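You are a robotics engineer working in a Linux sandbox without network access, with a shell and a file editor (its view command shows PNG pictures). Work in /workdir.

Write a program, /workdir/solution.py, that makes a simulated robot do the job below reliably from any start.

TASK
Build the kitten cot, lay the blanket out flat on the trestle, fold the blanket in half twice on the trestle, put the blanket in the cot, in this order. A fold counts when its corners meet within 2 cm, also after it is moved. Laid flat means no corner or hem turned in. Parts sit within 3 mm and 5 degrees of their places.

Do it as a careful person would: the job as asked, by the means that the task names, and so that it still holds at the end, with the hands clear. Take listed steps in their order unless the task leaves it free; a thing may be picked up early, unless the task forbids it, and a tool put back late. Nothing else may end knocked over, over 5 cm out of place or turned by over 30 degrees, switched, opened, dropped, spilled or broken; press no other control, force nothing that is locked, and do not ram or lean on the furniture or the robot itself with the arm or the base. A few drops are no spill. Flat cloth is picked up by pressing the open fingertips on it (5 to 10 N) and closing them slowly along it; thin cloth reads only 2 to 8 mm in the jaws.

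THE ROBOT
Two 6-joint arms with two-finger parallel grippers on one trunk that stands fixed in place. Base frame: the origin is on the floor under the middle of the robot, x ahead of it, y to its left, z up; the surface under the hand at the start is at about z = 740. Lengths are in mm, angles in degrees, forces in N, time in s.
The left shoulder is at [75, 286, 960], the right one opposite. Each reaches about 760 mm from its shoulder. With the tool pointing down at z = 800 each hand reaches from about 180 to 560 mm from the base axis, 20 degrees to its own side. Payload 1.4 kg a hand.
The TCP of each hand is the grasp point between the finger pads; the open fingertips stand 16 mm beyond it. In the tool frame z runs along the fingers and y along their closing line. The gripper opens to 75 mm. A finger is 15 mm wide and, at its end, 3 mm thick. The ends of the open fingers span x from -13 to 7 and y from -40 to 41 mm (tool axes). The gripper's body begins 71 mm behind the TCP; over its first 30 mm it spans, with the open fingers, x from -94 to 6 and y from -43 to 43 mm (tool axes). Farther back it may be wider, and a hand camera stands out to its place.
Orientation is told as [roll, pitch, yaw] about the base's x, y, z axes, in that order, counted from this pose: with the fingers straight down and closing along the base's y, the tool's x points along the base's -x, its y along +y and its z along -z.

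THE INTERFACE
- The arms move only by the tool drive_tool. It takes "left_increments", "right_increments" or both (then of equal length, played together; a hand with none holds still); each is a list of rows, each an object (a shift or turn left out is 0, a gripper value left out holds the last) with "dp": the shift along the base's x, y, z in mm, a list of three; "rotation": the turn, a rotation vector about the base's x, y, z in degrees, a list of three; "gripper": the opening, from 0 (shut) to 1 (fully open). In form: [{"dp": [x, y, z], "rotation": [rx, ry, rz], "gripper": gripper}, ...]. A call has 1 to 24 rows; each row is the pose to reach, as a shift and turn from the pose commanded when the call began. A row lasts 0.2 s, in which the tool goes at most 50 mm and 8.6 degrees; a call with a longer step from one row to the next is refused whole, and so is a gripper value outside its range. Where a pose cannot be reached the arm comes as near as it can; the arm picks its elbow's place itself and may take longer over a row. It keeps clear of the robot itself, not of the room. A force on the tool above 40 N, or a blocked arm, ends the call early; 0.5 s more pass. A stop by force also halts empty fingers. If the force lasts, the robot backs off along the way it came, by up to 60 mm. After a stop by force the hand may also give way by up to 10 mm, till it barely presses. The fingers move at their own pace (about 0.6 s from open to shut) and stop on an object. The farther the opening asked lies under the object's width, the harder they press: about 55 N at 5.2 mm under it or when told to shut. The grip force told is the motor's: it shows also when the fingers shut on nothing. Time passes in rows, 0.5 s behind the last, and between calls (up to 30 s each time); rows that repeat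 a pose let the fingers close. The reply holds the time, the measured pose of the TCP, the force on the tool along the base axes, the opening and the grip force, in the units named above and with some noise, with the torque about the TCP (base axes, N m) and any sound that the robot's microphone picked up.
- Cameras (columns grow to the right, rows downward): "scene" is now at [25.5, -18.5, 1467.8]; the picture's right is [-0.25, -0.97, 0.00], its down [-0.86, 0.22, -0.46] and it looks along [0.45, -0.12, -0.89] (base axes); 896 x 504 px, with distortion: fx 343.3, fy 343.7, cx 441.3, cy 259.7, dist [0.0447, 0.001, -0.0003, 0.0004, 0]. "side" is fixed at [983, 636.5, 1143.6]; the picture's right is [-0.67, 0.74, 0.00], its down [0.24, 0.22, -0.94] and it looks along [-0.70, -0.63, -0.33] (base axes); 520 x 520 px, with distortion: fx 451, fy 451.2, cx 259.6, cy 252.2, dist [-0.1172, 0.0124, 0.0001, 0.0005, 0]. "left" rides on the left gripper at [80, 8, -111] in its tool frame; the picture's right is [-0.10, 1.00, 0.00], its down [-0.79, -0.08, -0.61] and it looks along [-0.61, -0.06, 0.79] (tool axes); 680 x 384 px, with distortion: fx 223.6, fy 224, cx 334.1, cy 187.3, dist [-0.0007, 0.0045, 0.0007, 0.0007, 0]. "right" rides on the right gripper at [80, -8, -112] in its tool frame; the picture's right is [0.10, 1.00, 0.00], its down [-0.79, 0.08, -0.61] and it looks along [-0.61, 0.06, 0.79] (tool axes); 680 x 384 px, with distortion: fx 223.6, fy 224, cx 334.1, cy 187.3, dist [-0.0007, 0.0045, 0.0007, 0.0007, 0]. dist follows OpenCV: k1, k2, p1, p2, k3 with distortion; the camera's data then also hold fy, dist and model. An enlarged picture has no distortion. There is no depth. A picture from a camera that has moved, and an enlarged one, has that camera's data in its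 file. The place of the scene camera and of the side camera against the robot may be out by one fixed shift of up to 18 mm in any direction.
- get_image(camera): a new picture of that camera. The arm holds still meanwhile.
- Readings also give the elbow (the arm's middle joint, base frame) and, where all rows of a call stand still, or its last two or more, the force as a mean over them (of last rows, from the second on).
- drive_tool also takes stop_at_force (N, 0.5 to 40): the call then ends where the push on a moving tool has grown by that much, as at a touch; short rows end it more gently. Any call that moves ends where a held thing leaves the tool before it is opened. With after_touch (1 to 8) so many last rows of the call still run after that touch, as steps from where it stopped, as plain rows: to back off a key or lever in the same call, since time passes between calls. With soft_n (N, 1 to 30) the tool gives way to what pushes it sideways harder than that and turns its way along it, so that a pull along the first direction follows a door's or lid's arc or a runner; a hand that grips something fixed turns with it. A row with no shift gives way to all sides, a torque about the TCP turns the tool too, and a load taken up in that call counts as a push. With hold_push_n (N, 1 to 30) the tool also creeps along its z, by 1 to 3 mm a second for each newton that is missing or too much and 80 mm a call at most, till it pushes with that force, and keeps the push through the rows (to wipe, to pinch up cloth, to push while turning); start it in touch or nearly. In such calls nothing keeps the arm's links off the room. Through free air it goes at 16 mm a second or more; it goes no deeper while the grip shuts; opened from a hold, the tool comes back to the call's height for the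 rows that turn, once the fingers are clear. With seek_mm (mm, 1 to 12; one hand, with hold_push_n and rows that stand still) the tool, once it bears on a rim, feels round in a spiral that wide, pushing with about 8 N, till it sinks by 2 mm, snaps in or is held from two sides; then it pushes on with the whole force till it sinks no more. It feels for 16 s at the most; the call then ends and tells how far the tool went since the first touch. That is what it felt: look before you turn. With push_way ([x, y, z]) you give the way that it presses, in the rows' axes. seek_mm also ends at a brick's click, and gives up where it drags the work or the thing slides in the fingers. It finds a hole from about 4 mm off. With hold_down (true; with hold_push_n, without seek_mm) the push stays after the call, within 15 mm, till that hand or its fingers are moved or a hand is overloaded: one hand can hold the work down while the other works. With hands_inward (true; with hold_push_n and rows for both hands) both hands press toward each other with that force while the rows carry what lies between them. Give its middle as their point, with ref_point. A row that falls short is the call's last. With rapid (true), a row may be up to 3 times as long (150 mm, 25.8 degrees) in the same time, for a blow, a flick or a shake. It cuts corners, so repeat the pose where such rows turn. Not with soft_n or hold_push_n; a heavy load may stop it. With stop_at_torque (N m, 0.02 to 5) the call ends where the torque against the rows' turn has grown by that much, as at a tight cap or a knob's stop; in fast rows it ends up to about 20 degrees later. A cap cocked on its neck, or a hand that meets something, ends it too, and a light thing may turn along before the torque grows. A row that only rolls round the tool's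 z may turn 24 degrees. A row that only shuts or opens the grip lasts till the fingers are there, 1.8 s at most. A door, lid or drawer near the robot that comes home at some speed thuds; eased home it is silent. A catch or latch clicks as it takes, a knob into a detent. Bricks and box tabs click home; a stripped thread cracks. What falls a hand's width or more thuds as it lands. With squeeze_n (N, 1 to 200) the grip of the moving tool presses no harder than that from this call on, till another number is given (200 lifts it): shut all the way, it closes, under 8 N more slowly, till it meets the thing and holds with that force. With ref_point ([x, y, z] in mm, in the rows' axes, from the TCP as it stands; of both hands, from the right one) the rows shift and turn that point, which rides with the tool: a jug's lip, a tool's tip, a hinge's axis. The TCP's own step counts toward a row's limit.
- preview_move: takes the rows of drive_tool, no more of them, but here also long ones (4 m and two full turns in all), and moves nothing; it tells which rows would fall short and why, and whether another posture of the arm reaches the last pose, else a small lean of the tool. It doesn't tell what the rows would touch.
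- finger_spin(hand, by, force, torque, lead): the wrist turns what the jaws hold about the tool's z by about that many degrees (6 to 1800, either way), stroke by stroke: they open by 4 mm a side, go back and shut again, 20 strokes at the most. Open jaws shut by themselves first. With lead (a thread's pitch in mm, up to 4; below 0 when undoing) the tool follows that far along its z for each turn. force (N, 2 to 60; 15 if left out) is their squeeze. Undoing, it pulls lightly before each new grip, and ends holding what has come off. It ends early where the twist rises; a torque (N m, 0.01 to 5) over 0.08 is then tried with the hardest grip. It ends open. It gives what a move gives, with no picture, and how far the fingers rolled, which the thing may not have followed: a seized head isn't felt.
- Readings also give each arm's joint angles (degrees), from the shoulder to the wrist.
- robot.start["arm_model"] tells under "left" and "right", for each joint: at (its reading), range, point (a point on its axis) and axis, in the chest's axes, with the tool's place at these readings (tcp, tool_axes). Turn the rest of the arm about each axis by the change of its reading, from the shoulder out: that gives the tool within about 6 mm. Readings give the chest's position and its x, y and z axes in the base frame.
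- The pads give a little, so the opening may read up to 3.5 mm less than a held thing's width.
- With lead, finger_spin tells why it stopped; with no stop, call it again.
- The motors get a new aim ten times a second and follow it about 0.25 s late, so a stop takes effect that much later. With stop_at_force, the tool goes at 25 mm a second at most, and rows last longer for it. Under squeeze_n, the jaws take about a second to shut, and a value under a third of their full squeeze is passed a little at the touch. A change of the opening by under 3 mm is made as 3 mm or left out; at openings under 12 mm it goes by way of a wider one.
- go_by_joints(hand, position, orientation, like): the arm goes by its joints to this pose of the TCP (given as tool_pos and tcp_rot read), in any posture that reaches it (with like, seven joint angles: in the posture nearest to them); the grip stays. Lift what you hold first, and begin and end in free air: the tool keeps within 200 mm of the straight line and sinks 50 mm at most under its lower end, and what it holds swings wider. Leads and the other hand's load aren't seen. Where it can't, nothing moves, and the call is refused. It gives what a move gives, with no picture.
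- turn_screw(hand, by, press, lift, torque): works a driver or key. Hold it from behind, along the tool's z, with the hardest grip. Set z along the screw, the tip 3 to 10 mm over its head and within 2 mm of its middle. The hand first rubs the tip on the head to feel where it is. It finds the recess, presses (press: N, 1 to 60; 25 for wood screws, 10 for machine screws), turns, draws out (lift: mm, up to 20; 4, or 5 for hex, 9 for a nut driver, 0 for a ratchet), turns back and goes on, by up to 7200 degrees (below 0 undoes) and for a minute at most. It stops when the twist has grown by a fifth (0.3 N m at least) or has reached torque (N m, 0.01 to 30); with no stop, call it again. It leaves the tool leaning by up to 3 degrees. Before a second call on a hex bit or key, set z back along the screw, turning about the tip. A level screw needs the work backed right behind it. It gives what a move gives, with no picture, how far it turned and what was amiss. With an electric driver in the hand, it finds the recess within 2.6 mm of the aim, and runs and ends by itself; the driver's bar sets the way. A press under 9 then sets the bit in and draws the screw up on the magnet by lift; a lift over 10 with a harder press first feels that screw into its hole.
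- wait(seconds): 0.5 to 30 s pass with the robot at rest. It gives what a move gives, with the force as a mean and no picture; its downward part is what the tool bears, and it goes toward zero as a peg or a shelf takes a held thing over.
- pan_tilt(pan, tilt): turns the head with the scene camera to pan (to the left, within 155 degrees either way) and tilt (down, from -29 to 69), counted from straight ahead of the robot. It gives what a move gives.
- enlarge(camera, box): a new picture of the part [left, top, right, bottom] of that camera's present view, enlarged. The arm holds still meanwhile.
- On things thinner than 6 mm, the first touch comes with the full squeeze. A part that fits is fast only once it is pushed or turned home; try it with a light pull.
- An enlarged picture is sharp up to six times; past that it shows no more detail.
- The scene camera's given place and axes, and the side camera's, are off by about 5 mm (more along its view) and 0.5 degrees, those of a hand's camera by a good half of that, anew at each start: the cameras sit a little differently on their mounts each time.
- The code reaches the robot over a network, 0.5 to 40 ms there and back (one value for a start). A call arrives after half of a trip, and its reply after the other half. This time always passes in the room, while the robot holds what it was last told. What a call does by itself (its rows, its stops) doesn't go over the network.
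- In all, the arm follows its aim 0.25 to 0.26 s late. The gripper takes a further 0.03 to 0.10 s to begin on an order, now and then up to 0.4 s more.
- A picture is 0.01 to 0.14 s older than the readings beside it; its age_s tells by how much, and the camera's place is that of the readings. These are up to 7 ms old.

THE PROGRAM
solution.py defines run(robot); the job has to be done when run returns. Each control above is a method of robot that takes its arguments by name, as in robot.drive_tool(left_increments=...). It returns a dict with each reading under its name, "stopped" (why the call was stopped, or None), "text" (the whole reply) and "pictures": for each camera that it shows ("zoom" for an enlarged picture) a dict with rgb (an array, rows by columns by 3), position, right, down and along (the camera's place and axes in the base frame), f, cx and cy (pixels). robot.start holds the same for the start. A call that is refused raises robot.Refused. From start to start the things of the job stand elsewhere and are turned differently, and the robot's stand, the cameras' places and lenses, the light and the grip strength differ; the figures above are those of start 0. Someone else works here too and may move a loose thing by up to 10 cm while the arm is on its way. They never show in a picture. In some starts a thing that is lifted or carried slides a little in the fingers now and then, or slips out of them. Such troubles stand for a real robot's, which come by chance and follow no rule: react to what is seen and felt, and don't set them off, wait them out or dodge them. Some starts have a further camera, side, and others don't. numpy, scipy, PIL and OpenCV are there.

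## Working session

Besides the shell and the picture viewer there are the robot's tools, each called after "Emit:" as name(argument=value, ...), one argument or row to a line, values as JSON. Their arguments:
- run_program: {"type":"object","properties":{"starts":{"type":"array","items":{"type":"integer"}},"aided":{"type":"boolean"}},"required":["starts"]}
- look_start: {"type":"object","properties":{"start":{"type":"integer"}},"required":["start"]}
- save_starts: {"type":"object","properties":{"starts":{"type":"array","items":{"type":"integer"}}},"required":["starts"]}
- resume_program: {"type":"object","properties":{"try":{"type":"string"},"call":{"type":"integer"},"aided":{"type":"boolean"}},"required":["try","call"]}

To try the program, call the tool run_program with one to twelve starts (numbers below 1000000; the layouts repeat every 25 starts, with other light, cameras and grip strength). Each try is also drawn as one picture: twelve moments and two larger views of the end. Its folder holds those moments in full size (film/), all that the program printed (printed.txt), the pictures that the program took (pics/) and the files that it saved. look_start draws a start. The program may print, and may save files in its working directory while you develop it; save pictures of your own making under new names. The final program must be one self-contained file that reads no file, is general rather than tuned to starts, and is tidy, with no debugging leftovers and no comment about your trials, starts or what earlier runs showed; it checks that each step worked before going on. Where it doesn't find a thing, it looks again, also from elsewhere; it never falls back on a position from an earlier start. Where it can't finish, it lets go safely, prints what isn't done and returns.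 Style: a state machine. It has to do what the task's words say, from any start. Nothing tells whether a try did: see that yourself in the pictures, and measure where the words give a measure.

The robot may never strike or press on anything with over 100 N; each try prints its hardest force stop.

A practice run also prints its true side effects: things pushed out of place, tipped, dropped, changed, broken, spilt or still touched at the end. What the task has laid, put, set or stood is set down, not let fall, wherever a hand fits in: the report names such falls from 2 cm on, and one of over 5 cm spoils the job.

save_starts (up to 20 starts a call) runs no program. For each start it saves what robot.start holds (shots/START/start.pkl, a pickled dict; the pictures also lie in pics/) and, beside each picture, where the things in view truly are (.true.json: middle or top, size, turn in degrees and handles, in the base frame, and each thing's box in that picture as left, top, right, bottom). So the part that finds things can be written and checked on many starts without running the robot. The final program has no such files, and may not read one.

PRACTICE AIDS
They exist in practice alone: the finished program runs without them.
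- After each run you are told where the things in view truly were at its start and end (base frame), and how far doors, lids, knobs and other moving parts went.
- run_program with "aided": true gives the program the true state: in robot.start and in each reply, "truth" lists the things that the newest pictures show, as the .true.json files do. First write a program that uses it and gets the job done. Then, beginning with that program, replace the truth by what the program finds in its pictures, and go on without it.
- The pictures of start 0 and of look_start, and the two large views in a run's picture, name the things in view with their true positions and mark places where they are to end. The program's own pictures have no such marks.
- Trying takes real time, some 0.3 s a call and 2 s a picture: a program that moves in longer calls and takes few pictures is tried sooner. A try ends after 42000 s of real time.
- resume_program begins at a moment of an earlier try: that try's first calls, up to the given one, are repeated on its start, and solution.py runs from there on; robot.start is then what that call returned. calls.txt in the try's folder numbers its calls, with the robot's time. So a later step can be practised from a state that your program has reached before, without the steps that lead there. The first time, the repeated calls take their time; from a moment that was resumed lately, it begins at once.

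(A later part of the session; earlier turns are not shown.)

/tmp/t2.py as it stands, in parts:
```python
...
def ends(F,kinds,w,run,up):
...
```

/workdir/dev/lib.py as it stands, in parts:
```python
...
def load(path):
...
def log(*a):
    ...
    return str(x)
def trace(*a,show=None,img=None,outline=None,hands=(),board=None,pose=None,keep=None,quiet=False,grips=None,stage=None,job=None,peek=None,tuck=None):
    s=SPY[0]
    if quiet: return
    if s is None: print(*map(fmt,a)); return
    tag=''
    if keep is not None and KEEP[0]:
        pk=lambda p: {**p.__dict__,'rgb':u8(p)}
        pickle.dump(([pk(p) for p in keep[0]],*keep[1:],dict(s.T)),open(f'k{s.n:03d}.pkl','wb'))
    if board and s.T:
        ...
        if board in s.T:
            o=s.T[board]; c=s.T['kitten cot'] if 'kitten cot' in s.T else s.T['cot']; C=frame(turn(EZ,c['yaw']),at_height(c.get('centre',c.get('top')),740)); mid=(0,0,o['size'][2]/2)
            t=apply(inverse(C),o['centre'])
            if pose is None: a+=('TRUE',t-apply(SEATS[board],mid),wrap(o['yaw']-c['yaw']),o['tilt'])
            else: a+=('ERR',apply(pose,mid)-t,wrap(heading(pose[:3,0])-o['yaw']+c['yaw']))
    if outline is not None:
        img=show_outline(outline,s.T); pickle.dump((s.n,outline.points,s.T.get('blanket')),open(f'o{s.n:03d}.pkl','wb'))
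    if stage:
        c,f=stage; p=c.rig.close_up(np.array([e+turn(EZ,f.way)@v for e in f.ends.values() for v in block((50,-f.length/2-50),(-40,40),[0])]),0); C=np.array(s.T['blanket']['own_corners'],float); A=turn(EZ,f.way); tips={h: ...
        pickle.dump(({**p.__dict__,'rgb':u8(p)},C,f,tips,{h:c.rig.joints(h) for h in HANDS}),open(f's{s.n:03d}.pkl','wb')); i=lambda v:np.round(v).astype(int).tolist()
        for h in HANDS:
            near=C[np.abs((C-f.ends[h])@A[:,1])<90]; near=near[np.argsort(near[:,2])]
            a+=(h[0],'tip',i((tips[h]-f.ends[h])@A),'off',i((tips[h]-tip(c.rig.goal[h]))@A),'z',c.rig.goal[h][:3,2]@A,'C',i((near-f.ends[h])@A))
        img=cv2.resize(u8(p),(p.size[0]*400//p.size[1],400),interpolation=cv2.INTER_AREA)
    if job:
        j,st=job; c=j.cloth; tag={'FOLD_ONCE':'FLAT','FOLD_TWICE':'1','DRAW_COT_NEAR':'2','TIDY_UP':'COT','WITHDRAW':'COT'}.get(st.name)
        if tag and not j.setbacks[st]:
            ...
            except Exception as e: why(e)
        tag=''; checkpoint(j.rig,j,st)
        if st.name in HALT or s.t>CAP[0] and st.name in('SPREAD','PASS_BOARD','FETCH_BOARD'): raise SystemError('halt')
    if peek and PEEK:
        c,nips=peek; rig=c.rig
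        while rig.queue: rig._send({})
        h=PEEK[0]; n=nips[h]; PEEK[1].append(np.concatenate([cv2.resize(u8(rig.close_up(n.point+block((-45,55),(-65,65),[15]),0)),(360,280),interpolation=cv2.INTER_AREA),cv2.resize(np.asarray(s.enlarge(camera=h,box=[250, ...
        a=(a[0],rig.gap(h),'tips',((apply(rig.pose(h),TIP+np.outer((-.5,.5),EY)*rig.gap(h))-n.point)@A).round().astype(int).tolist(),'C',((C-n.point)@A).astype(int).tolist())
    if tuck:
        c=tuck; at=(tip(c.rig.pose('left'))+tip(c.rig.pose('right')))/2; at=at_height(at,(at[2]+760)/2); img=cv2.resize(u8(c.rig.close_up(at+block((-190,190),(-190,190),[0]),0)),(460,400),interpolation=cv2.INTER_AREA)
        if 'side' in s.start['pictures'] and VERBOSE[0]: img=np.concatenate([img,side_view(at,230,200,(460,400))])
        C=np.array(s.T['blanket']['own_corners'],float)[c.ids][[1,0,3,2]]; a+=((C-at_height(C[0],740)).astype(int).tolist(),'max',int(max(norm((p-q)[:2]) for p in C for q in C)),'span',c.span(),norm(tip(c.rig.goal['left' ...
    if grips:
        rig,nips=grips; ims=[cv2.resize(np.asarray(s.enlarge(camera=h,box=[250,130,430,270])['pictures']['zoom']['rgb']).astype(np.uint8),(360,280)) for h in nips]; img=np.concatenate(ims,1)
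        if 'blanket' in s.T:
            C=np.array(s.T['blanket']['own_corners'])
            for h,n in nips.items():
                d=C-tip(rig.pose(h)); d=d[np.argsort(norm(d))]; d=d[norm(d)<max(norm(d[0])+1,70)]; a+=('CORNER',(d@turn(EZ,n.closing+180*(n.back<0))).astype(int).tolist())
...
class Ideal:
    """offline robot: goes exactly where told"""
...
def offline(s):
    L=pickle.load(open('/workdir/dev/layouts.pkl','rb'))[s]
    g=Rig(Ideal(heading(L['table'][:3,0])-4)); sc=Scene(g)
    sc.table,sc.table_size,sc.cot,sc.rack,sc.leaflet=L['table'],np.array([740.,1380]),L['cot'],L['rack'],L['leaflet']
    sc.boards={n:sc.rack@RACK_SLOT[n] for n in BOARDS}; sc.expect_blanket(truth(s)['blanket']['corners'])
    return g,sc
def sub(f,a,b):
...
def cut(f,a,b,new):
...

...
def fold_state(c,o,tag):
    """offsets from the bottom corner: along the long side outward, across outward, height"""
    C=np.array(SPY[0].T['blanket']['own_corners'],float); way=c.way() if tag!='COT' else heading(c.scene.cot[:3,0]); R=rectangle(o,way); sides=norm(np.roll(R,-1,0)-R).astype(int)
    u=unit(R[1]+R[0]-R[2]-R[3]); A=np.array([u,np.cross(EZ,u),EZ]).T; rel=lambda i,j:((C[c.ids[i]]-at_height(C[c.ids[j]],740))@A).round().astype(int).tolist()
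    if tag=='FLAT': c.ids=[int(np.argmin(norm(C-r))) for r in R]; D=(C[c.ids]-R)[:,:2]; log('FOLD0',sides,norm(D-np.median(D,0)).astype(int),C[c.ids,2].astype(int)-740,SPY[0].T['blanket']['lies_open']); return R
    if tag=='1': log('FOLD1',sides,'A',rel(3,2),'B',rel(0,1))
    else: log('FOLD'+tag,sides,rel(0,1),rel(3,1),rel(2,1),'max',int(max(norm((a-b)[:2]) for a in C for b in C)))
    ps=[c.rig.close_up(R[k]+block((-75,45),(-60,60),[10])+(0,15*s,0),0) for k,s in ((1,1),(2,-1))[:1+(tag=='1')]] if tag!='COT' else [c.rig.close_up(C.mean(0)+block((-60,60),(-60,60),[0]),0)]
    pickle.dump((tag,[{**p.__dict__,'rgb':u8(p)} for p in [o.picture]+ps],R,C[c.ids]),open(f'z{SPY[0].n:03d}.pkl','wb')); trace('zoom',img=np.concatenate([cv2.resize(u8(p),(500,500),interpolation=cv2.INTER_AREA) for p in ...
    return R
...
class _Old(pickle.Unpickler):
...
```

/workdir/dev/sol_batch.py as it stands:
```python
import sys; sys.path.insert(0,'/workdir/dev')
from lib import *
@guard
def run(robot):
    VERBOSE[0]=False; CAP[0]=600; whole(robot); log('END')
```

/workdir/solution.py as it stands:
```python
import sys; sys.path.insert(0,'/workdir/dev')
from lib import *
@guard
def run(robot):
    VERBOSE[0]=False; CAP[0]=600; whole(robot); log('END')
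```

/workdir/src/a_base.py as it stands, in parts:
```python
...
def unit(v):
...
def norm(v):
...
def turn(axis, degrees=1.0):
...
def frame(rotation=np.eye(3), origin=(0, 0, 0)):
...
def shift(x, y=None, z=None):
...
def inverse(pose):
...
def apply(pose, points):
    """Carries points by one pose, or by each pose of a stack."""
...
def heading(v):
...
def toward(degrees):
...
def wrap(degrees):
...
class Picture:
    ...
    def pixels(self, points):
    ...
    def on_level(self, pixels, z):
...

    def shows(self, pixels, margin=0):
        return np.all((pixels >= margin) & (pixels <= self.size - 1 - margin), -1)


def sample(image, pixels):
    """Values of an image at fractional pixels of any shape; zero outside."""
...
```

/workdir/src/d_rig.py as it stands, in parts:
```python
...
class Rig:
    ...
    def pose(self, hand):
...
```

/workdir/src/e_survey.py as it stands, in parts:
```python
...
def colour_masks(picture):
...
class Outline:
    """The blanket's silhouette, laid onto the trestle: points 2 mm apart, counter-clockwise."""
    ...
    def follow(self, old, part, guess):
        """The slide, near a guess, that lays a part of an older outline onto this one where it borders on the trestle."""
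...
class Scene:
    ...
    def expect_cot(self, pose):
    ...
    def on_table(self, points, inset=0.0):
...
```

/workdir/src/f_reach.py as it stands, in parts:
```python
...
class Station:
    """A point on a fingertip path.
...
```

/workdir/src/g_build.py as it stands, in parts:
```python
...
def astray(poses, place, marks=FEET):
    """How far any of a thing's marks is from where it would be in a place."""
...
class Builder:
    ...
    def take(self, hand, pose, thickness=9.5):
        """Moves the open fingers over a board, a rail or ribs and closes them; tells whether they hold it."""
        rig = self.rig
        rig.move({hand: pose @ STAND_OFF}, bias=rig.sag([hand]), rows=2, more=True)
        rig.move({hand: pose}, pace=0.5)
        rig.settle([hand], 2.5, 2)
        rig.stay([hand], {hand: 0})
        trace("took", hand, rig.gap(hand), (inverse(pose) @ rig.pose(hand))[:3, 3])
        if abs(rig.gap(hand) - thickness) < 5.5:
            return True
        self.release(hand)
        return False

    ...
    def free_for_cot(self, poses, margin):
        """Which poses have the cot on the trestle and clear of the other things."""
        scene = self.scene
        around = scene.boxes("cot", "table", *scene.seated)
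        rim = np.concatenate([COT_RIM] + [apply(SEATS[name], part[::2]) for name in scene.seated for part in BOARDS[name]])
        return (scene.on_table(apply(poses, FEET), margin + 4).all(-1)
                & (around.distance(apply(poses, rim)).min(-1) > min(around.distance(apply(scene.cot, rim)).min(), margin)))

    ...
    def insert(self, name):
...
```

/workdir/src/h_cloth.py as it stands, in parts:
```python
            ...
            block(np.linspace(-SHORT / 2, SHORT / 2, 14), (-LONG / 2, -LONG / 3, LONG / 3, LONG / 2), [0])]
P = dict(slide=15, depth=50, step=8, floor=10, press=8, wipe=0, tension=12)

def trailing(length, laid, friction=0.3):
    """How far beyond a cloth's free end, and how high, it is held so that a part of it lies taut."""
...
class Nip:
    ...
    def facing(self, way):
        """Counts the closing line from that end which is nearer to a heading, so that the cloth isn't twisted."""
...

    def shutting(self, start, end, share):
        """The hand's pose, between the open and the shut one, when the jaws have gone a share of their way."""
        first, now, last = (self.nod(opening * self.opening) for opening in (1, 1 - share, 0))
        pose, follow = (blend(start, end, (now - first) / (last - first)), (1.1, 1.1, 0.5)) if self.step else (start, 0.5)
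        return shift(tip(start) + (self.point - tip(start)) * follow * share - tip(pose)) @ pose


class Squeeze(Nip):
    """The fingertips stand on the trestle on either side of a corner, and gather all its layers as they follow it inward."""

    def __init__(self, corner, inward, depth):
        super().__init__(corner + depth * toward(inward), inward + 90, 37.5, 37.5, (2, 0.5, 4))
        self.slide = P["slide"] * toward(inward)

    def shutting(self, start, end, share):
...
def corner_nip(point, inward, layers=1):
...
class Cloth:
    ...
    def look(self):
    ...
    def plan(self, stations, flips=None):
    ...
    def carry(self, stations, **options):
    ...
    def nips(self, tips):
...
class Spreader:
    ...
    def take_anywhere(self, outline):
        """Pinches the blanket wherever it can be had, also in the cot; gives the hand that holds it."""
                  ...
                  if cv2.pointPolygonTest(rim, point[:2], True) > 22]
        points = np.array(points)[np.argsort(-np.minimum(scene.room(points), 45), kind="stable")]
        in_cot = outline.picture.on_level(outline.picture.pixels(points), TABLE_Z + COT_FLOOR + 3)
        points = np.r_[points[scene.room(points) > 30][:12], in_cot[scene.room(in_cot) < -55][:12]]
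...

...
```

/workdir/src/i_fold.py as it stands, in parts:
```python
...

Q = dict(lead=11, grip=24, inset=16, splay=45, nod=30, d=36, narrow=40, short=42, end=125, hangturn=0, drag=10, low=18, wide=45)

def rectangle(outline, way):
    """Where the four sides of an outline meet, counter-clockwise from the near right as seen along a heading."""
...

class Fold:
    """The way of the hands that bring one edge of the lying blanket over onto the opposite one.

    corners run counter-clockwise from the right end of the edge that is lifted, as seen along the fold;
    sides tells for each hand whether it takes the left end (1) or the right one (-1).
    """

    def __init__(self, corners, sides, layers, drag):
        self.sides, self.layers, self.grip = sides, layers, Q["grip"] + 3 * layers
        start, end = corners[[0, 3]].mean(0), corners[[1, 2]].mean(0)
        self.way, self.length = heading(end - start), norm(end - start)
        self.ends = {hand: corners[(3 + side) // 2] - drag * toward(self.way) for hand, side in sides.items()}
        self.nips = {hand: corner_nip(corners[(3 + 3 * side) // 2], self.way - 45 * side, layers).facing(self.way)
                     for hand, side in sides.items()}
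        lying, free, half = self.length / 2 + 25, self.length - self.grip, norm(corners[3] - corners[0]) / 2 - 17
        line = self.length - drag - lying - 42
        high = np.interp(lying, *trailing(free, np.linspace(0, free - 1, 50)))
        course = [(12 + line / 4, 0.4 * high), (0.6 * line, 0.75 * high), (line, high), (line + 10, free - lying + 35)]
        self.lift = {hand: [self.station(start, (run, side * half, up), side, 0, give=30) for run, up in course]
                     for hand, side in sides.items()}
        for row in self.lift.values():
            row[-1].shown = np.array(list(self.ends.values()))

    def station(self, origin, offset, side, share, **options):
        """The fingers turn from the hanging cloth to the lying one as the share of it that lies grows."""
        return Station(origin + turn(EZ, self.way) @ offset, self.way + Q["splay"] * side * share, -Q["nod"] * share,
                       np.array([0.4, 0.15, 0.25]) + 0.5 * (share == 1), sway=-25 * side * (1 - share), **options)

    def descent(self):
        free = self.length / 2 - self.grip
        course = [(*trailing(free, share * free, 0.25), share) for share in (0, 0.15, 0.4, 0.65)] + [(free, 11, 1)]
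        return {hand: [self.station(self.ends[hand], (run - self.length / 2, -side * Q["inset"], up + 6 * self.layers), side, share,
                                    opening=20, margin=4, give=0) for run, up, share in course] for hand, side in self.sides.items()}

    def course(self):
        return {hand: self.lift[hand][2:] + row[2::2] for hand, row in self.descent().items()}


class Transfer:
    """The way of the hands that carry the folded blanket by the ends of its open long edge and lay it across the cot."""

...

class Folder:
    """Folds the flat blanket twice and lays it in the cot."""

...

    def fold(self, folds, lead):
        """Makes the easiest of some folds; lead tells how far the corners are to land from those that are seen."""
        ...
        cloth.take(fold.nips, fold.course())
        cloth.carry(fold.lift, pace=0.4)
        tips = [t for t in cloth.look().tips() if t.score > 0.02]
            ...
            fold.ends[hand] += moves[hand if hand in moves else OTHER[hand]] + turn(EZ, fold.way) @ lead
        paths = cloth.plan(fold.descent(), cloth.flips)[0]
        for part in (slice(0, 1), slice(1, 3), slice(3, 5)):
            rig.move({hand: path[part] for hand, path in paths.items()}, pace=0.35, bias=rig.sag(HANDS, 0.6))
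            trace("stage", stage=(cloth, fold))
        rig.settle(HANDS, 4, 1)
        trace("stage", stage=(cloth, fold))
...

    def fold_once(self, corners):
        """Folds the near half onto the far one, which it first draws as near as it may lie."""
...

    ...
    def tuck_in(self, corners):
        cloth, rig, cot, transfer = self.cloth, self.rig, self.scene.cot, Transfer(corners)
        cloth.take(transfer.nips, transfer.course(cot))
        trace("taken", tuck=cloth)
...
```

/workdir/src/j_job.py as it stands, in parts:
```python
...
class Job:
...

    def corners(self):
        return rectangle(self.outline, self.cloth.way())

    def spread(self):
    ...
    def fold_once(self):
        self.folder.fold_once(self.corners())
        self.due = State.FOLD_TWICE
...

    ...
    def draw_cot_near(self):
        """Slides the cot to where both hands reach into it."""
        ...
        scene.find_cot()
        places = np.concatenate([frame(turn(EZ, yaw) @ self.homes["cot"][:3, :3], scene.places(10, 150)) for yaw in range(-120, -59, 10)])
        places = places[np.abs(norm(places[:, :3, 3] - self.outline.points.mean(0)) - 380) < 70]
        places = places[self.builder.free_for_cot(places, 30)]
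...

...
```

```bash
cd /workdir && cat > /tmp/p.py <<'E'
import sys; sys.path.insert(0,'/workdir/dev')
from lib import *
sub('a','''    def shows(self, pixels, margin=0):''','''    def raised(self, points, z):
        """The points at a height that look the same as the given ones."""
        return self.on_level(self.pixels(points), z)

    def shows(self, pixels, margin=0):''')
sub('h','outline.picture.on_level(outline.picture.pixels(points), TABLE_Z + COT_FLOOR + 3)','outline.picture.raised(points, TABLE_Z + COT_FLOOR + 3)')
cut('h','    def __init__(self, corner, inward, depth):','    def shutting(self, start, end, share):\n        return shift(share','''    def __init__(self, rim, inward):
        along, across, _ = (rim @ turn(EZ, inward)).T
        depth = max(depth for depth in range(16, 37, 2) if depth == 16 or np.ptp(across[along < along.min() + depth]) < P["chord"])
        chord = across[along < along.min() + depth]
        super().__init__(turn(EZ, inward) @ (along.min() + depth, chord.min() + np.ptp(chord) / 2, 0), inward + 90, 37.5, 37.5, (2, 0.5, 4))
        self.slide = (P["total"] - depth) * toward(inward)

''')
sub('h','P = dict(slide=15,','P = dict(chord=72, total=50,')
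sub('g','''        return (scene.on_table(apply(poses, FEET), margin + 4).all(-1)
''','''        brink = np.clip(astray(poses, scene.cot) / 4, 12, 36)[..., None, None]
        return (scene.on_table(apply(poses, FEET), brink).all(-1)
''')
cut('i','class Fold:','class Folder:','''class Fold:
    """The way of the hands that bring one edge of the lying blanket over onto the opposite one.

    corners run counter-clockwise from the right end of the edge that is lifted, as seen along the fold;
    sides tells for each hand whether it takes the left end (1) or the right one (-1).
    On its way up, the edge draws the rest of the blanket after it by a drag.
    """

    def __init__(self, outline, corners, sides, layers, drag):
        self.outline, self.sides, self.layers, self.drag = outline, sides, layers, drag
        run = corners[[1, 2]].mean(0) - corners[[0, 3]].mean(0)
        self.way, self.length = heading(run), norm(run)
        self.starts = {hand: corners[(3 + 3 * side) // 2] for hand, side in sides.items()}
        self.ends = {hand: corners[(3 + side) // 2] for hand, side in sides.items()}
        self.flaps = dict.fromkeys(sides, Q["grip"])
        self.nips = {hand: corner_nip(self.starts[hand], self.way - 45 * side, layers).facing(self.way) for hand, side in sides.items()}

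    def point(self, hand, corners, run, up):
        return corners[hand] + turn(EZ, self.way) @ (run, -self.sides[hand] * Q["inset"], up)

    def station(self, hand, point, share, **options):
        """The fingers turn from the hanging cloth to the lying one as the share of it that lies grows."""
        side = self.sides[hand]
        care = (np.array([0.4, 0.15, 0.25]) + 0.5 * (share == 1)) * (1.4 ** side if self.layers > 1 else 1)
        return Station(point, self.way + Q["splay"] * side * share, -Q["nod"] * share, care, sway=-25 * side * (1 - share), **options)

    def tug(self):
        return {hand: [Station(self.point(hand, self.starts, 6, 24), nip.closing, care=(0.6, 0.3, 0.6), margin=4, give=15)]
                for hand, nip in self.nips.items()}

    def lift(self):
        lying, stations = self.length / 2 + 25, {}
        line = self.length - self.drag - lying - 42
        for hand, flap in self.flaps.items():
            free = self.length - flap
            high = np.interp(lying, *trailing(free, np.linspace(0, free - 1, 50)))
            course = [(12 + line / 4, 0.4 * high), (0.6 * line, 0.75 * high), (line, high), (line + 10, free - lying + 35)]
            stations[hand] = [self.station(hand, self.point(hand, self.starts, *stop), 0, give=30) for stop in course]
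            stations[hand][-1].shown = np.array(list(self.ends.values())) - self.drag * toward(self.way)
        return stations

    def descent(self, drag=0.0):
        stations = {}
        for hand, flap in self.flaps.items():
            free = self.length / 2 - flap
            course = [(*trailing(free, share * free, 0.25), share) for share in (0, 0.15, 0.4, 0.65)] + [(free, 11, 1)]
            stations[hand] = [self.station(hand, self.point(hand, self.ends, run - drag - self.length / 2, up + 6 * self.layers), share,
                                           opening=20, margin=4, give=0) for run, up, share in course]
        return stations

    def course(self):
        return {hand: self.lift()[hand][2:] + row[2::2] for hand, row in self.descent(self.drag).items()}

    def slide(self, hand, outline, drag):
        """How the corner that a hand is to meet has slid."""
        offsets = self.ends[hand] - self.outline.points
        return outline.follow(self.outline, (norm(offsets) < 260) & (offsets @ toward(self.way) < 160), shift(-drag * toward(self.way)))

    def gauge(self, hand, outline, hold):
        """Measures the flap in a hand by how far the taut cloth reaches from it."""
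        with contextlib.suppress(Unseen):
            end = apply(self.slide(hand, outline, 18), self.ends[hand])
            self.flaps[hand] = np.clip((self.ends[hand] - self.starts[hand] - end + hold) @ toward(self.way), 12, 55)
        trace("flap", hand, self.flaps[hand], flap=(self, hand, outline, hold))

    def aim(self, outline, lead):
        slides = {hand: self.slide(hand, outline, self.drag) for hand in self.sides}
        self.way += np.mean([heading(slide[:3, 0]) for slide in slides.values()])
        self.ends = {hand: apply(slides[hand], end) + turn(EZ, self.way) @ lead for hand, end in self.ends.items()}


class Transfer:
    """The way of the hands that carry the folded blanket by the ends of its open long edge and lay it across the cot."""

    def __init__(self, outline, corners):
        way, self.sides = heading(corners[[0, 3]].mean(0) - corners[1:3].mean(0)), {"left": -1, "right": 1}
        rim = outline.picture.raised(outline.points, TABLE_Z + 14)
        low, high = np.percentile(rim @ turn(EZ, way), (5, 95), 0)
        self.start, self.length = frame(turn(EZ, way)) @ shift(low[0], (low[1] + high[1]) / 2, TABLE_Z), high[0] - low[0]
        self.nips = {hand: Squeeze(rim, way - 45 * side).facing(way) for hand, side in self.sides.items()}
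        self.holds = {hand: apply(inverse(self.start), nip.point + nip.slide) for hand, nip in self.nips.items()}
        self.hanging = self.length - Q["short"]

    def bed(self, cot):
        """Where in the cot the held edge is to lie."""
        return min((cot @ frame(turn(EZ, way)) @ shift(10 - self.length / 2, -Q["aside"], COT_FLOOR) for way in (-90, 90)), key=lambda bed: bed[0, 0])

    def strain(self, cot):
        """How far the hands must stretch, huddle up to the body or turn, to lay the blanket in a cot that stands so."""
        bed = self.bed(cot)
        points = apply(bed, [[(run, hold[1], 0) for run in (self.length, 30)] for hold in self.holds.values()])
        reach = norm((points - [[ARM_BASE[hand]] for hand in self.holds])[..., :2])
        return (((np.maximum(reach - 560, 0) / 50) ** 2 + (np.maximum(270 - points[..., 0], 0) / 25) ** 2).sum()
                + (heading(-bed[:3, 0]) / 30) ** 2)

    def stations(self, place, course):
        """The right hand, which has the four corners, keeps its attitude best and comes down farthest."""
        return {hand: [Station(apply(place, (run, self.holds[hand][1] - Q["narrow"] * side, max(up, 34 * (side < 0)))), heading(place[:3, 0]) + 45 * side, 0,
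                               np.array([0.4, 0.2, 0.5 - 0.2 * share]) * 1.4 ** side, opening=40 - 20 * share, margin=2, give=30 * int(share))
                       for run, up in course for share in [np.clip(up / 100 - 0.3, 0, 1)]] for hand, side in self.sides.items()}

    def lift(self, cot):
        rise = self.stations(self.start, [(70, 110), (0.6 * self.length, self.hanging - 20), (0.6 * self.length, self.hanging + 110)])
        over = self.stations(self.bed(cot), [(0.6 * self.length, self.hanging + 85), (self.length + Q["drag"], self.hanging + 55)])
        return {hand: rise[hand] + over[hand] for hand in HANDS}

    def descent(self, cot):
        course = [trailing(self.hanging, share * self.hanging) for share in (0.01, 0.2, 0.4, 0.6, 0.75)]
        return self.stations(self.bed(cot), [(self.length + Q["drag"] - run, up) for run, up in course] + [(Q["short"] - 8, Q["low"])])

    def course(self, cot):
        return {hand: self.lift(cot)[hand][2::2] + self.descent(cot)[hand][2::3] for hand in HANDS}


''')
cut('i','        cloth.carry(fold.lift, pace=0.4)','        paths = cloth.plan(fold.descent()','''        cloth.carry(fold.tug(), pace=0.3)
        outline = cloth.look()
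        for hand in HANDS:
            fold.gauge(hand, outline, tip(rig.pose(hand)))
        cloth.carry(fold.lift(), pace=0.4)
        fold.aim(cloth.look(), lead)
''')
cut('i','    def fold_once(self, corners):','        cloth.take(transfer.nips','''    def fold_once(self, outline, corners):
        """Folds the near half onto the far one, which it first draws within reach of both hands."""
        crease, back = (corners[[0, 3]] + corners[[1, 2]]) / 2, unit(corners[0] - corners[1])
        nearest = np.interp(corners[3, 1], (250, 300), (305, 255))
        drag = max(drag for drag in range(30, 221, 5) if drag == 30 or (self.scene.on_table(crease + drag * back, 45).all()
                                                                        and (crease + drag * back)[:, 0].min() > nearest))
        self.fold([Fold(outline, corners, {"left": 1, "right": -1}, 1, drag)], (Q["along"], -Q["lead"], 0))

    def fold_twice(self, outline, corners):
        drag = np.clip(-40 - corners[1, 1], 30, LONG / 2 - 15)
        self.fold([Fold(outline, np.roll(corners, 1, 0), {"left": side, "right": -side}, 2, drag) for side in (1, -1)], Q["lead2"])

    def tuck_in(self, outline, corners):
        cloth, rig, cot, transfer = self.cloth, self.rig, self.scene.cot, Transfer(outline, corners)
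''')
sub('i','Q = dict(lead=11, grip=24, inset=16, splay=45, nod=30, d=36, narrow=40, short=42, end=125, hangturn=0, drag=10, low=18, wide=45)','Q = dict(lead=11, along=-3, lead2=(0, 0, 0), grip=26, inset=17, splay=45, nod=30, narrow=4, short=42, drag=10, low=18, wide=45, aside=5)')
sub('i','''            trace("stage", stage=(cloth, fold))
        rig.settle''','''        rig.settle''')
sub('j','''    def corners(self):
        return rectangle(self.outline, self.cloth.way())
''','''    def shape(self):
        return self.outline, rectangle(self.outline, self.cloth.way())
''')
f='src/j_job.py'; s=open(f).read().replace('(self.corners())','(*self.shape())').replace('range(-120, -59, 10)','range(-10, 11, 10)').replace('- 380) < 70','- 330) < 60'); open(f,'w').write(s)
f='dev/lib.py'; s=open(f).read()
s=s.replace("peek=None,tuck=None):","peek=None,tuck=None,flap=None):").replace("    if tuck:\n","""    if flap:
        f,h,o,hold=flap; A=turn(EZ,f.way); L=(o.points-hold)@A; sd=f.sides[h]; bare=sample(colour_masks(o.picture)['green'].astype(np.float32),o.picture.pixels(o.points+6*o.outward))>.5; ok=bare&(o.outward@A[:,1]*sd>.8)
        a+=('tip',((hold-f.starts[h])@A).round().astype(int).tolist(),'hem',[int(np.median(L[m,1])*sd) if m.any() else None for r in (50,90,130) for m in [ok&(abs(L[:,0]-r)<15)]])
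    if tuck:
""").replace("C=np.array(s.T['blanket']['own_corners'],float); A=turn(EZ,f.way); tips","C=np.array(s.T['blanket']['own_corners'],float)-c.off; A=turn(EZ,f.way); tips").replace("D=(C[c.ids]-R)[:,:2];","D=(C[c.ids]-R)[:,:2]; c.off=np.r_[np.median(D,0),0];")
s=s.replace("way=c.way() if tag!='COT' else heading(c.scene.cot[:3,0]);","way=c.way() if tag!='COT' else heading(c.scene.cot[:3,1]);")
open(f,'w').write(s)
E
python3 /tmp/p.py; cat dev/off_job.py; sed -n '/^class Ideal/,/^def sub/p' dev/lib.py | cut -c1-330
```

```text
import sys; sys.path.insert(0,'/workdir/dev')
from lib import *
import lib
from lib import _Old
s,call=map(int,sys.argv[2:4]); g,j,st=_Old(open(f'runs/{sys.argv[1]}_start{s}/cp{call}.pkl','rb')).load()
r=Ideal(); r.P=dict(g.sent); g.robot=r; c=j.cloth; j.setbacks=dict.fromkeys(State,0); j.spreader.shortfall=15.
o=j.outline; c.look=lambda:o; t=time.time()
try: getattr(j,sys.argv[4])()
except Trouble as e: print(e,[(t.name,t.lineno) for t in traceback.extract_tb(e.__traceback__)[1:]])
print(r.t,time.time()-t)
class Ideal:
    """offline robot: goes exactly where told"""
    class Refused(Exception): pass
    def __init__(s,pan=-4):
        s.P={h:rest_pose(h,2) for h in HANDS}; s.G={h:75. for h in HANDS}; s.t=0; s.rows=[]
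        a=turn(EZ,pan)@turn(EY,55)
        s.start=s.r(); s.start['pictures']={'scene':dict(rgb=np.zeros((504,896,3)),position=[27,-3,1468],right=-a[:,1],down=-a[:,2],along=a[:,0],f=343,cx=448,cy=252)}
        for h in HANDS:
            R=s.P[h][:3,:3]; sd=SIDE[h]; s.start['pictures'][h]=dict(rgb=np.zeros((384,680,3)),position=apply(s.P[h],(80,8*sd,-111)),right=R@[-.1*sd,1,0],down=R@[-.79,-.08*sd,-.61],along=R@[-.61,-.06*sd,.79],f=224,cx=340,cy=192)
    def r(s):
        d={'stopped':None,'t':s.t,'text':''}
        for h in HANDS:
            d[h+'_tool_pos']=s.P[h][:3,3].copy(); d[h+'_tcp_rot']=Rotation.from_matrix(s.P[h][:3,:3]@DOWN).as_euler('xyz',True); d[h+'_finger_gap']=max(s.G[h],8); d[h+'_contact_force']=[0,0,0]
        return d
    def drive_tool(s,**k):
        for h in HANDS:
            if h+'_increments' in k:
                rows=k[h+'_increments']; P=s.P[h]; n=len(rows)
                for row in rows:
                    s.P[h]=frame(turn(row.get('rotation',[0,0,0]))@P[:3,:3],P[:3,3]+row['dp']); s.G[h]=row.get('gripper',s.G[h]/75)*75; s.rows.append((h,s.P[h]))
        s.t+=0.2*n+0.5
        return s.r()
def offline(s):
    L=pickle.load(open('/workdir/dev/layouts.pkl','rb'))[s]
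    g=Rig(Ideal(heading(L['table'][:3,0])-4)); sc=Scene(g)
    sc.table,sc.table_size,sc.cot,sc.rack,sc.leaflet=L['table'],np.array([740.,1380]),L['cot'],L['rack'],L['leaflet']
    sc.boards={n:sc.rack@RACK_SLOT[n] for n in BOARDS}; sc.expect_blanket(truth(s)['blanket']['corners'])
    return g,sc
def sub(f,a,b):
```

```bash
cd /workdir && cat > dev/off_job.py <<'E'
import sys; sys.path.insert(0,'/workdir/dev')
from lib import *
import lib
from lib import _Old
Outline.follow=lambda s,o,p,g:g
_t=lib.trace; lib.trace=lambda *a,**k:None
_pp=lib.plan_paths
def pp(rig,st,*a):
    r=_pp(rig,st,*a); print('  plan',len(min(st.values(),key=len)),round(r[0],1),*[(h[0],r[2][h],tip(p[-1]).astype(int).tolist(),p[-1][:3,2].round(1).tolist(),int(wrap(heading(p[-1][:3,1])+180*r[2][h]-st[h][-1].closing))) for h,p in r[1].items()]); return r
lib.plan_paths=pp
for s in sys.argv[3:]:
  d=f'runs/{sys.argv[1]}_start{s}'; T=open(d+'/log.txt').read()
  for name in sys.argv[2].split(','):
    call=re.search(r'STATE '+name+r'.*',T); call=re.findall(r'checkpoint (\d+)',T[:call.start()])[-1]
    g,j,st=_Old(open(f'{d}/cp{call}.pkl','rb')).load(); print(s,st.name,call)
    r=Ideal(); r.P=dict(g.sent); g.robot=r; c=j.cloth; o=j.outline=Outline(j.outline.picture,j.scene.on_table); c.look=lambda:o; t=time.time()
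    try:
        if name=='DRAW_COT_NEAR':
            j.scene.find_cot=lambda:0; j.builder.steer_cot=lambda goal,t:j.scene.expect_cot(goal); j.draw_cot_near(); tr=Transfer(*j.shape())
            print('  cot',j.scene.cot[:2,3],heading(j.scene.cot[:3,1]),tr.strain(j.scene.cot),tr.length,tr.holds,[norm(n.slide) for n in tr.nips.values()]); j.tuck_in()
        else: getattr(j,name.lower())()
    except Trouble as e: print(e,[(t.name,t.lineno) for t in traceback.extract_tb(e.__traceback__)[1:]])
E
python3 dev/off_job.py 074 FOLD_ONCE,FOLD_TWICE 2 | cut -c1-200; python3 dev/off_job.py 074 DRAW_COT_NEAR 0 2 13| cut -c1-200
```

```text
2 FOLD_ONCE 287
  plan 7 11.5 ('l', 0, [478, 225, 757], [-0.1, -0.4, -0.9], 0) ('r', 1, [491, -260, 757], [-0.0, 0.3, -1.0], 0)
  plan 1 0.5 ('l', 0, [291, 217, 764], [-0.2, 0.1, -1.0], 0) ('r', 1, [299, -260, 764], [0.0, 0.0, -1.0], -14)
  plan 4 1.8 ('l', 0, [254, 217, 921], [0.0, -0.4, -0.9], 0) ('r', 1, [262, -261, 921], [-0.0, 0.2, -1.0], 0)
  plan 5 3.0 ('l', 0, [477, 214, 757], [-0.1, -0.4, -0.9], 0) ('r', 1, [491, -271, 757], [-0.0, 0.3, -1.0], 0)
  plan 3 0.6 ('l', 0, [484, 221, 867], [0.0, -0.3, -1.0], 0) ('r', 1, [498, -277, 867], [0.1, 0.2, -1.0], 0)
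2 FOLD_TWICE 307
  plan 7 29.8 ('l', 1, [480, -14, 763], [-0.1, -0.2, -1.0], 15) ('r', 1, [316, -15, 763], [0.3, 0.3, -0.9], 0)
  plan 7 inf
  plan 7 29.8 ('l', 1, [480, -14, 763], [-0.1, -0.2, -1.0], 15) ('r', 1, [316, -15, 763], [0.3, 0.3, -0.9], 0)
  plan 1 1.2 ('l', 1, [472, 236, 764], [0.0, -0.3, -1.0], 0) ('r', 1, [307, 232, 763], [0.4, 0.4, -0.8], 15)
  plan 4 11.3 ('l', 1, [471, 277, 986], [0.2, -0.4, -0.9], 0) ('r', 1, [306, 274, 986], [0.2, 1.0, -0.2], 0)
  plan 5 10.0 ('l', 1, [480, -16, 763], [-0.1, -0.2, -1.0], 15) ('r', 1, [317, -17, 763], [0.1, 0.4, -0.9], 0)
  plan 3 1.1 ('l', 1, [488, -23, 873], [-0.0, -0.4, -0.9], 0) ('r', 1, [310, -24, 873], [0.2, 0.6, -0.8], 0)
0 DRAW_COT_NEAR 292
  cot [ 394.2 -253.8] 0.15502340130814668 0.7182497863339506 215.40073500691759 {'left': array([ 53.5, -99.6,   0. ]), 'right': array([42.1, 90.4,  0. ])} [np.float64(14.0), np.float64(26.0)]
  plan 7 14.4 ('l', 0, [457, -152, 802], [0.2, -0.4, -0.9], 15) ('r', 0, [458, -334, 786], [-0.0, -0.0, -1.0], -30)
  plan 5 7.4 ('l', 0, [266, -153, 996], [0.0, -0.4, -0.9], -15) ('r', 0, [266, -335, 996], [0.3, -0.1, -1.0], -30)
  plan 6 8.4 ('l', 0, [457, -152, 802], [0.4, -0.1, -0.9], 0) ('r', 0, [458, -334, 786], [-0.0, -0.0, -1.0], -30)
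2 DRAW_COT_NEAR 328
  cot [ 470.4 -278.5] 9.842962517098748 3.436914467997979 207.71522351403092 {'left': array([ 36.6, -99.4,   0. ]), 'right': array([45.5, 90.9,  0. ])} [np.float64(14.0), np.float64(23.999999999999996
  plan 7 15.9 ('l', 0, [512, -169, 801], [0.2, -0.5, -0.8], 15) ('r', 1, [543, -349, 786], [0.3, -0.2, -0.9], 0)
  plan 5 6.2 ('l', 0, [331, -200, 988], [0.0, -0.7, -0.7], -15) ('r', 1, [362, -380, 988], [0.2, -0.1, -1.0], 0)
  plan 6 6.9 ('l', 0, [512, -169, 801], [0.8, 0.0, -0.7], -15) ('r', 1, [543, -349, 786], [0.2, -0.1, -1.0], 0)
13 DRAW_COT_NEAR 324
  cot [ 406.4 -253.9] 0.5344597029878473 0.9359661130420273 206.1072540335129 {'left': array([ 41. , -97.5,   0. ]), 'right': array([36.4, 95.6,  0. ])} [np.float64(14.0), np.float64(16.0)]
  plan 7 14.3 ('l', 0, [464, -154, 801], [0.2, -0.4, -0.9], 15) ('r', 1, [466, -339, 786], [0.1, -0.1, -1.0], 0)
  plan 5 5.6 ('l', 0, [282, -156, 987], [0.1, -0.4, -0.9], 0) ('r', 1, [284, -341, 987], [0.1, -0.1, -1.0], 0)
  plan 6 3.9 ('l', 0, [464, -154, 801], [0.2, -0.4, -0.9], 15) ('r', 1, [466, -339, 786], [0.0, 0.0, -1.0], 0)
```

```bash
cd /workdir && sed -i "s/CAP\[0\]=600; whole(robot)/CAP[0]=260; whole(robot,'MAKE_ROOM')/" dev/sol_batch.py && cp dev/sol_batch.py solution.py && cat solution.py
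```

```text
import sys; sys.path.insert(0,'/workdir/dev')
from lib import *
@guard
def run(robot):
    VERBOSE[0]=False; CAP[0]=260; whole(robot,'MAKE_ROOM'); log('END')
```

Emit:
run_program(
  starts=[1,5,7,9,10,11,13,14],
  aided=true,
)

```text
start 1: the program ran to its end; ended at 319 s after 156 calls; force stops 1, the hardest at 40 N; side effects: none; picture: runs/075_start1/film.png
truly, at the start (base frame, mm): headboard middle [470.0, 336.0, 820.0], turned 25.0 degrees; footboard middle [492.0, 290.0, 781.0], turned 25.0 degrees; blanket middle [458.0, -65.0, 763.0], its own corners [[430.0, 16.0, 743.0], [577.0, 16.0, 752.0], [407.0, -172.0, 749.0], [282.0, -104.0, 743.0]], 25% lying open; trestle top [580.0, -50.0, 740.0], turned -90.0 degrees; cot top [435.0, -470.0, 768.0], turned -90.0 degrees; board rack middle [481.0, 313.0, 753.0], turned 25.0 degrees; kitten cot middle [435.0, -470.0, 782.0], turned -90.0 degrees
truly, at the end (base frame, mm): headboard middle [470.0, 446.0, 820.0], turned 24.0 degrees; footboard middle [491.0, 402.0, 781.0], turned 25.0 degrees; blanket middle [447.0, -161.0, 764.0], its own corners [[424.0, -36.0, 743.0], [367.0, -261.0, 748.0], [356.0, -252.0, 743.0], [370.0, -183.0, 742.0]], 19% lying open; trestle top [580.0, -50.0, 740.0], turned -90.0 degrees; cot top [441.0, -478.0, 768.0], turned -90.0 degrees; board rack middle [481.0, 424.0, 753.0], turned 24.0 degrees; kitten cot middle [441.0, -478.0, 782.0], turned -90.0 degrees; cot leaflet middle [790.0, -8.0, 873.0], turned -89.0 degrees
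Could not lay the blanket out flat: stopped in row 11 (left hand): the held thing left the tool; the commanded pose is now the measured one.

start 5: the program ran to its end; ended at 284 s after 158 calls; force stops 0; side effects: none; picture: runs/075_start5/film.png
truly, at the start (base frame, mm): headboard middle [437.0, 333.0, 820.0], turned 25.0 degrees; footboard middle [459.0, 287.0, 781.0], turned 25.0 degrees; blanket middle [459.0, 56.0, 764.0], its own corners [[414.0, 122.0, 743.0], [558.0, 147.0, 755.0], [442.0, 23.0, 809.0], [294.0, -7.0, 743.0]], 24% lying open; trestle top [580.0, 50.0, 740.0], turned -90.0 degrees; cot top [435.0, -370.0, 768.0], turned -90.0 degrees; board rack middle [448.0, 310.0, 753.0], turned 25.0 degrees; kitten cot middle [435.0, -370.0, 782.0], turned -90.0 degrees
truly, at the end (base frame, mm): headboard middle [436.0, 460.0, 820.0], turned 24.0 degrees; footboard middle [459.0, 415.0, 781.0], turned 24.0 degrees; blanket middle [421.0, -32.0, 746.0], its own corners [[526.0, 223.0, 744.0], [524.0, 215.0, 749.0], [506.0, -292.0, 749.0], [507.0, -289.0, 743.0]], 51% lying open; trestle top [580.0, 50.0, 740.0], turned -90.0 degrees; cot top [437.0, -475.0, 768.0], turned -90.0 degrees; board rack middle [448.0, 438.0, 753.0], turned 24.0 degrees; cot leaflet middle [831.0, 233.0, 873.0], turned -95.0 degrees
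Could not fold the blanket in half again: the fingers got no hold of the blanket.
Could not lay the blanket out flat: the fingers got no hold of the blanket.
Could not lay the blanket out flat: the fingers got no hold of the blanket.

start 7: the program ran to its end; ended at 424 s after 209 calls; force stops 0; side effects: none; picture: runs/075_start7/film.png
truly, at the start (base frame, mm): headboard middle [397.0, 224.0, 820.0], turned -14.0 degrees; footboard middle [384.0, 175.0, 781.0], turned -14.0 degrees; blanket middle [460.0, -151.0, 763.0], its own corners [[419.0, -65.0, 760.0], [515.0, -27.0, 756.0], [447.0, -177.0, 804.0], [308.0, -254.0, 743.0]], 24% lying open; trestle top [580.0, -150.0, 740.0], turned -90.0 degrees; cot top [435.0, -570.0, 768.0], turned -90.0 degrees; board rack middle [391.0, 199.0, 753.0], turned -14.0 degrees; kitten cot middle [435.0, -570.0, 782.0], turned -90.0 degrees
truly, at the end (base frame, mm): headboard middle [398.0, 238.0, 820.0], turned -14.0 degrees; footboard middle [386.0, 190.0, 781.0], turned -14.0 degrees; blanket middle [433.0, -567.0, 780.0], its own corners [[543.0, -684.0, 772.0], [543.0, -677.0, 787.0], [539.0, -657.0, 771.0], [538.0, -673.0, 771.0]], 26% lying open; trestle top [580.0, -150.0, 740.0], turned -90.0 degrees; cot top [447.0, -565.0, 768.0], turned -89.0 degrees

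start 9: the program ran to its end; ended at 431 s after 197 calls; force stops 0; side effects: none; picture: runs/075_start9/film.png
truly, at the start (base frame, mm): headboard middle [361.0, 245.0, 820.0], turned 12.0 degrees; footboard middle [371.0, 196.0, 781.0], turned 12.0 degrees; blanket middle [426.0, -223.0, 765.0], its own corners [[401.0, -138.0, 743.0], [542.0, -142.0, 745.0], [389.0, -215.0, 781.0], [243.0, -272.0, 744.0]], 22% lying open; trestle top [580.0, -150.0, 740.0], turned -90.0 degrees; cot top [435.0, -570.0, 768.0], turned -90.0 degrees; board rack middle [366.0, 221.0, 753.0], turned 12.0 degrees; kitten cot middle [435.0, -570.0, 782.0], turned -90.0 degrees
truly, at the end (base frame, mm): headboard middle [365.0, 443.0, 820.0], turned 12.0 degrees; footboard middle [376.0, 395.0, 781.0], turned 12.0 degrees; blanket middle [394.0, 15.0, 760.0], its own corners [[407.0, 71.0, 750.0], [285.0, -220.0, 770.0], [486.0, 135.0, 770.0], [387.0, 230.0, 745.0]], 27% lying open; trestle top [580.0, -150.0, 740.0], turned -90.0 degrees; cot top [435.0, -570.0, 768.0], turned -90.0 degrees; board rack middle [371.0, 419.0, 753.0], turned 12.0 degrees; kitten cot middle [435.0, -570.0, 782.0], turned -90.0 degrees
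Could not lay the blanket out flat: no long edge of the blanket was found.

start 10: the program ran to its end; ended at 351 s after 160 calls; force stops 0; side effects: none; picture: runs/075_start10/film.png
truly, at the start (base frame, mm): headboard middle [463.0, 463.0, 820.0], turned -6.0 degrees; footboard middle [457.0, 413.0, 781.0], turned -6.0 degrees; blanket middle [383.0, -77.0, 764.0], its own corners [[328.0, -23.0, 744.0], [468.0, 27.0, 755.0], [359.0, -96.0, 789.0], [228.0, -168.0, 743.0]], 23% lying open; trestle top [530.0, 0.0, 740.0], turned -90.0 degrees; cot top [385.0, -420.0, 768.0], turned -90.0 degrees; board rack middle [460.0, 438.0, 753.0], turned -6.0 degrees; kitten cot middle [385.0, -420.0, 782.0], turned -90.0 degrees
truly, at the end (base frame, mm): headboard middle [463.0, 463.0, 820.0], turned -6.0 degrees; footboard middle [457.0, 413.0, 781.0], turned -6.0 degrees; blanket middle [356.0, -97.0, 750.0], its own corners [[381.0, 145.0, 782.0], [555.0, 63.0, 743.0], [406.0, -339.0, 785.0], [390.0, -245.0, 749.0]], 50% lying open; trestle top [530.0, 0.0, 740.0], turned -90.0 degrees; cot top [395.0, -496.0, 768.0], turned -91.0 degrees; kitten cot middle [395.0, -496.0, 782.0], turned -91.0 degrees; board rack middle [460.0, 438.0, 753.0], turned -6.0 degrees
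Could not lay the blanket out flat: the blanket is out of reach.

start 11: the program ran to its end; ended at 393 s after 208 calls; force stops 0; side effects: none; picture: runs/075_start11/film.png
truly, at the start (base frame, mm): headboard middle [535.0, 256.0, 820.0], turned 7.0 degrees; footboard middle [541.0, 207.0, 781.0], turned 7.0 degrees; blanket middle [450.0, -88.0, 767.0], its own corners [[430.0, -6.0, 743.0], [568.0, -9.0, 749.0], [424.0, -54.0, 805.0], [267.0, -115.0, 743.0]], 20% lying open; trestle top [630.0, -100.0, 740.0], turned -90.0 degrees; cot top [485.0, -520.0, 768.0], turned -90.0 degrees; board rack middle [538.0, 232.0, 753.0], turned 7.0 degrees
truly, at the end (base frame, mm): headboard middle [535.0, 271.0, 820.0], turned 7.0 degrees; footboard middle [542.0, 222.0, 781.0], turned 7.0 degrees; blanket middle [474.0, -473.0, 788.0], its own corners [[588.0, -632.0, 771.0], [587.0, -620.0, 777.0], [524.0, -363.0, 747.0], [455.0, -401.0, 804.0]], 27% lying open; trestle top [630.0, -100.0, 740.0], turned -90.0 degrees; cot top [497.0, -520.0, 768.0], turned -91.0 degrees

start 13: the program ran to its end; ended at 292 s after 128 calls; force stops 0; side effects: none; picture: runs/075_start13/film.png
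truly, at the start (base frame, mm): headboard middle [379.0, 435.0, 820.0], turned 20.0 degrees; footboard middle [396.0, 388.0, 781.0], turned 20.0 degrees; blanket middle [426.0, 14.0, 764.0], its own corners [[366.0, 67.0, 743.0], [500.0, 126.0, 754.0], [414.0, -8.0, 799.0], [269.0, -83.0, 743.0]], 23% lying open; trestle top [580.0, 50.0, 740.0], turned -90.0 degrees; cot top [435.0, -370.0, 768.0], turned -90.0 degrees; board rack middle [387.0, 411.0, 753.0], turned 20.0 degrees; kitten cot middle [435.0, -370.0, 782.0], turned -90.0 degrees
truly, at the end (base frame, mm): headboard middle [379.0, 435.0, 820.0], turned 20.0 degrees; footboard middle [396.0, 388.0, 781.0], turned 20.0 degrees; blanket middle [400.0, -53.0, 751.0], its own corners [[372.0, 148.0, 750.0], [618.0, 104.0, 743.0], [333.0, -128.0, 760.0], [321.0, -199.0, 743.0]], 45% lying open; trestle top [580.0, 50.0, 740.0], turned -90.0 degrees; cot top [436.0, -474.0, 768.0], turned -90.0 degrees; board rack middle [387.0, 411.0, 753.0], turned 20.0 degrees; kitten cot middle [436.0, -474.0, 782.0], turned -90.0 degrees
Could not lay the blanket out flat: no long edge of the blanket was found.

start 14: the program ran to its end; ended at 383 s after 198 calls; force stops 0; side effects: none; picture: runs/075_start14/film.png
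truly, at the start (base frame, mm): headboard middle [433.0, 381.0, 820.0], turned 6.0 degrees; footboard middle [438.0, 331.0, 781.0], turned 6.0 degrees; blanket middle [411.0, -113.0, 765.0], its own corners [[376.0, -31.0, 760.0], [502.0, -15.0, 758.0], [389.0, -144.0, 819.0], [246.0, -182.0, 743.0]], 23% lying open; trestle top [580.0, -50.0, 740.0], turned -90.0 degrees; cot top [435.0, -470.0, 768.0], turned -90.0 degrees; board rack middle [435.0, 356.0, 753.0], turned 6.0 degrees; kitten cot middle [435.0, -470.0, 782.0], turned -90.0 degrees
truly, at the end (base frame, mm): headboard middle [433.0, 381.0, 820.0], turned 6.0 degrees; footboard middle [438.0, 331.0, 781.0], turned 6.0 degrees; blanket middle [414.0, -463.0, 783.0], its own corners [[298.0, -385.0, 771.0], [521.0, -596.0, 779.0], [512.0, -597.0, 771.0], [506.0, -577.0, 771.0]], 26% lying open; trestle top [580.0, -50.0, 740.0], turned -90.0 degrees; cot top [427.0, -463.0, 768.0], turned -91.0 degrees
```

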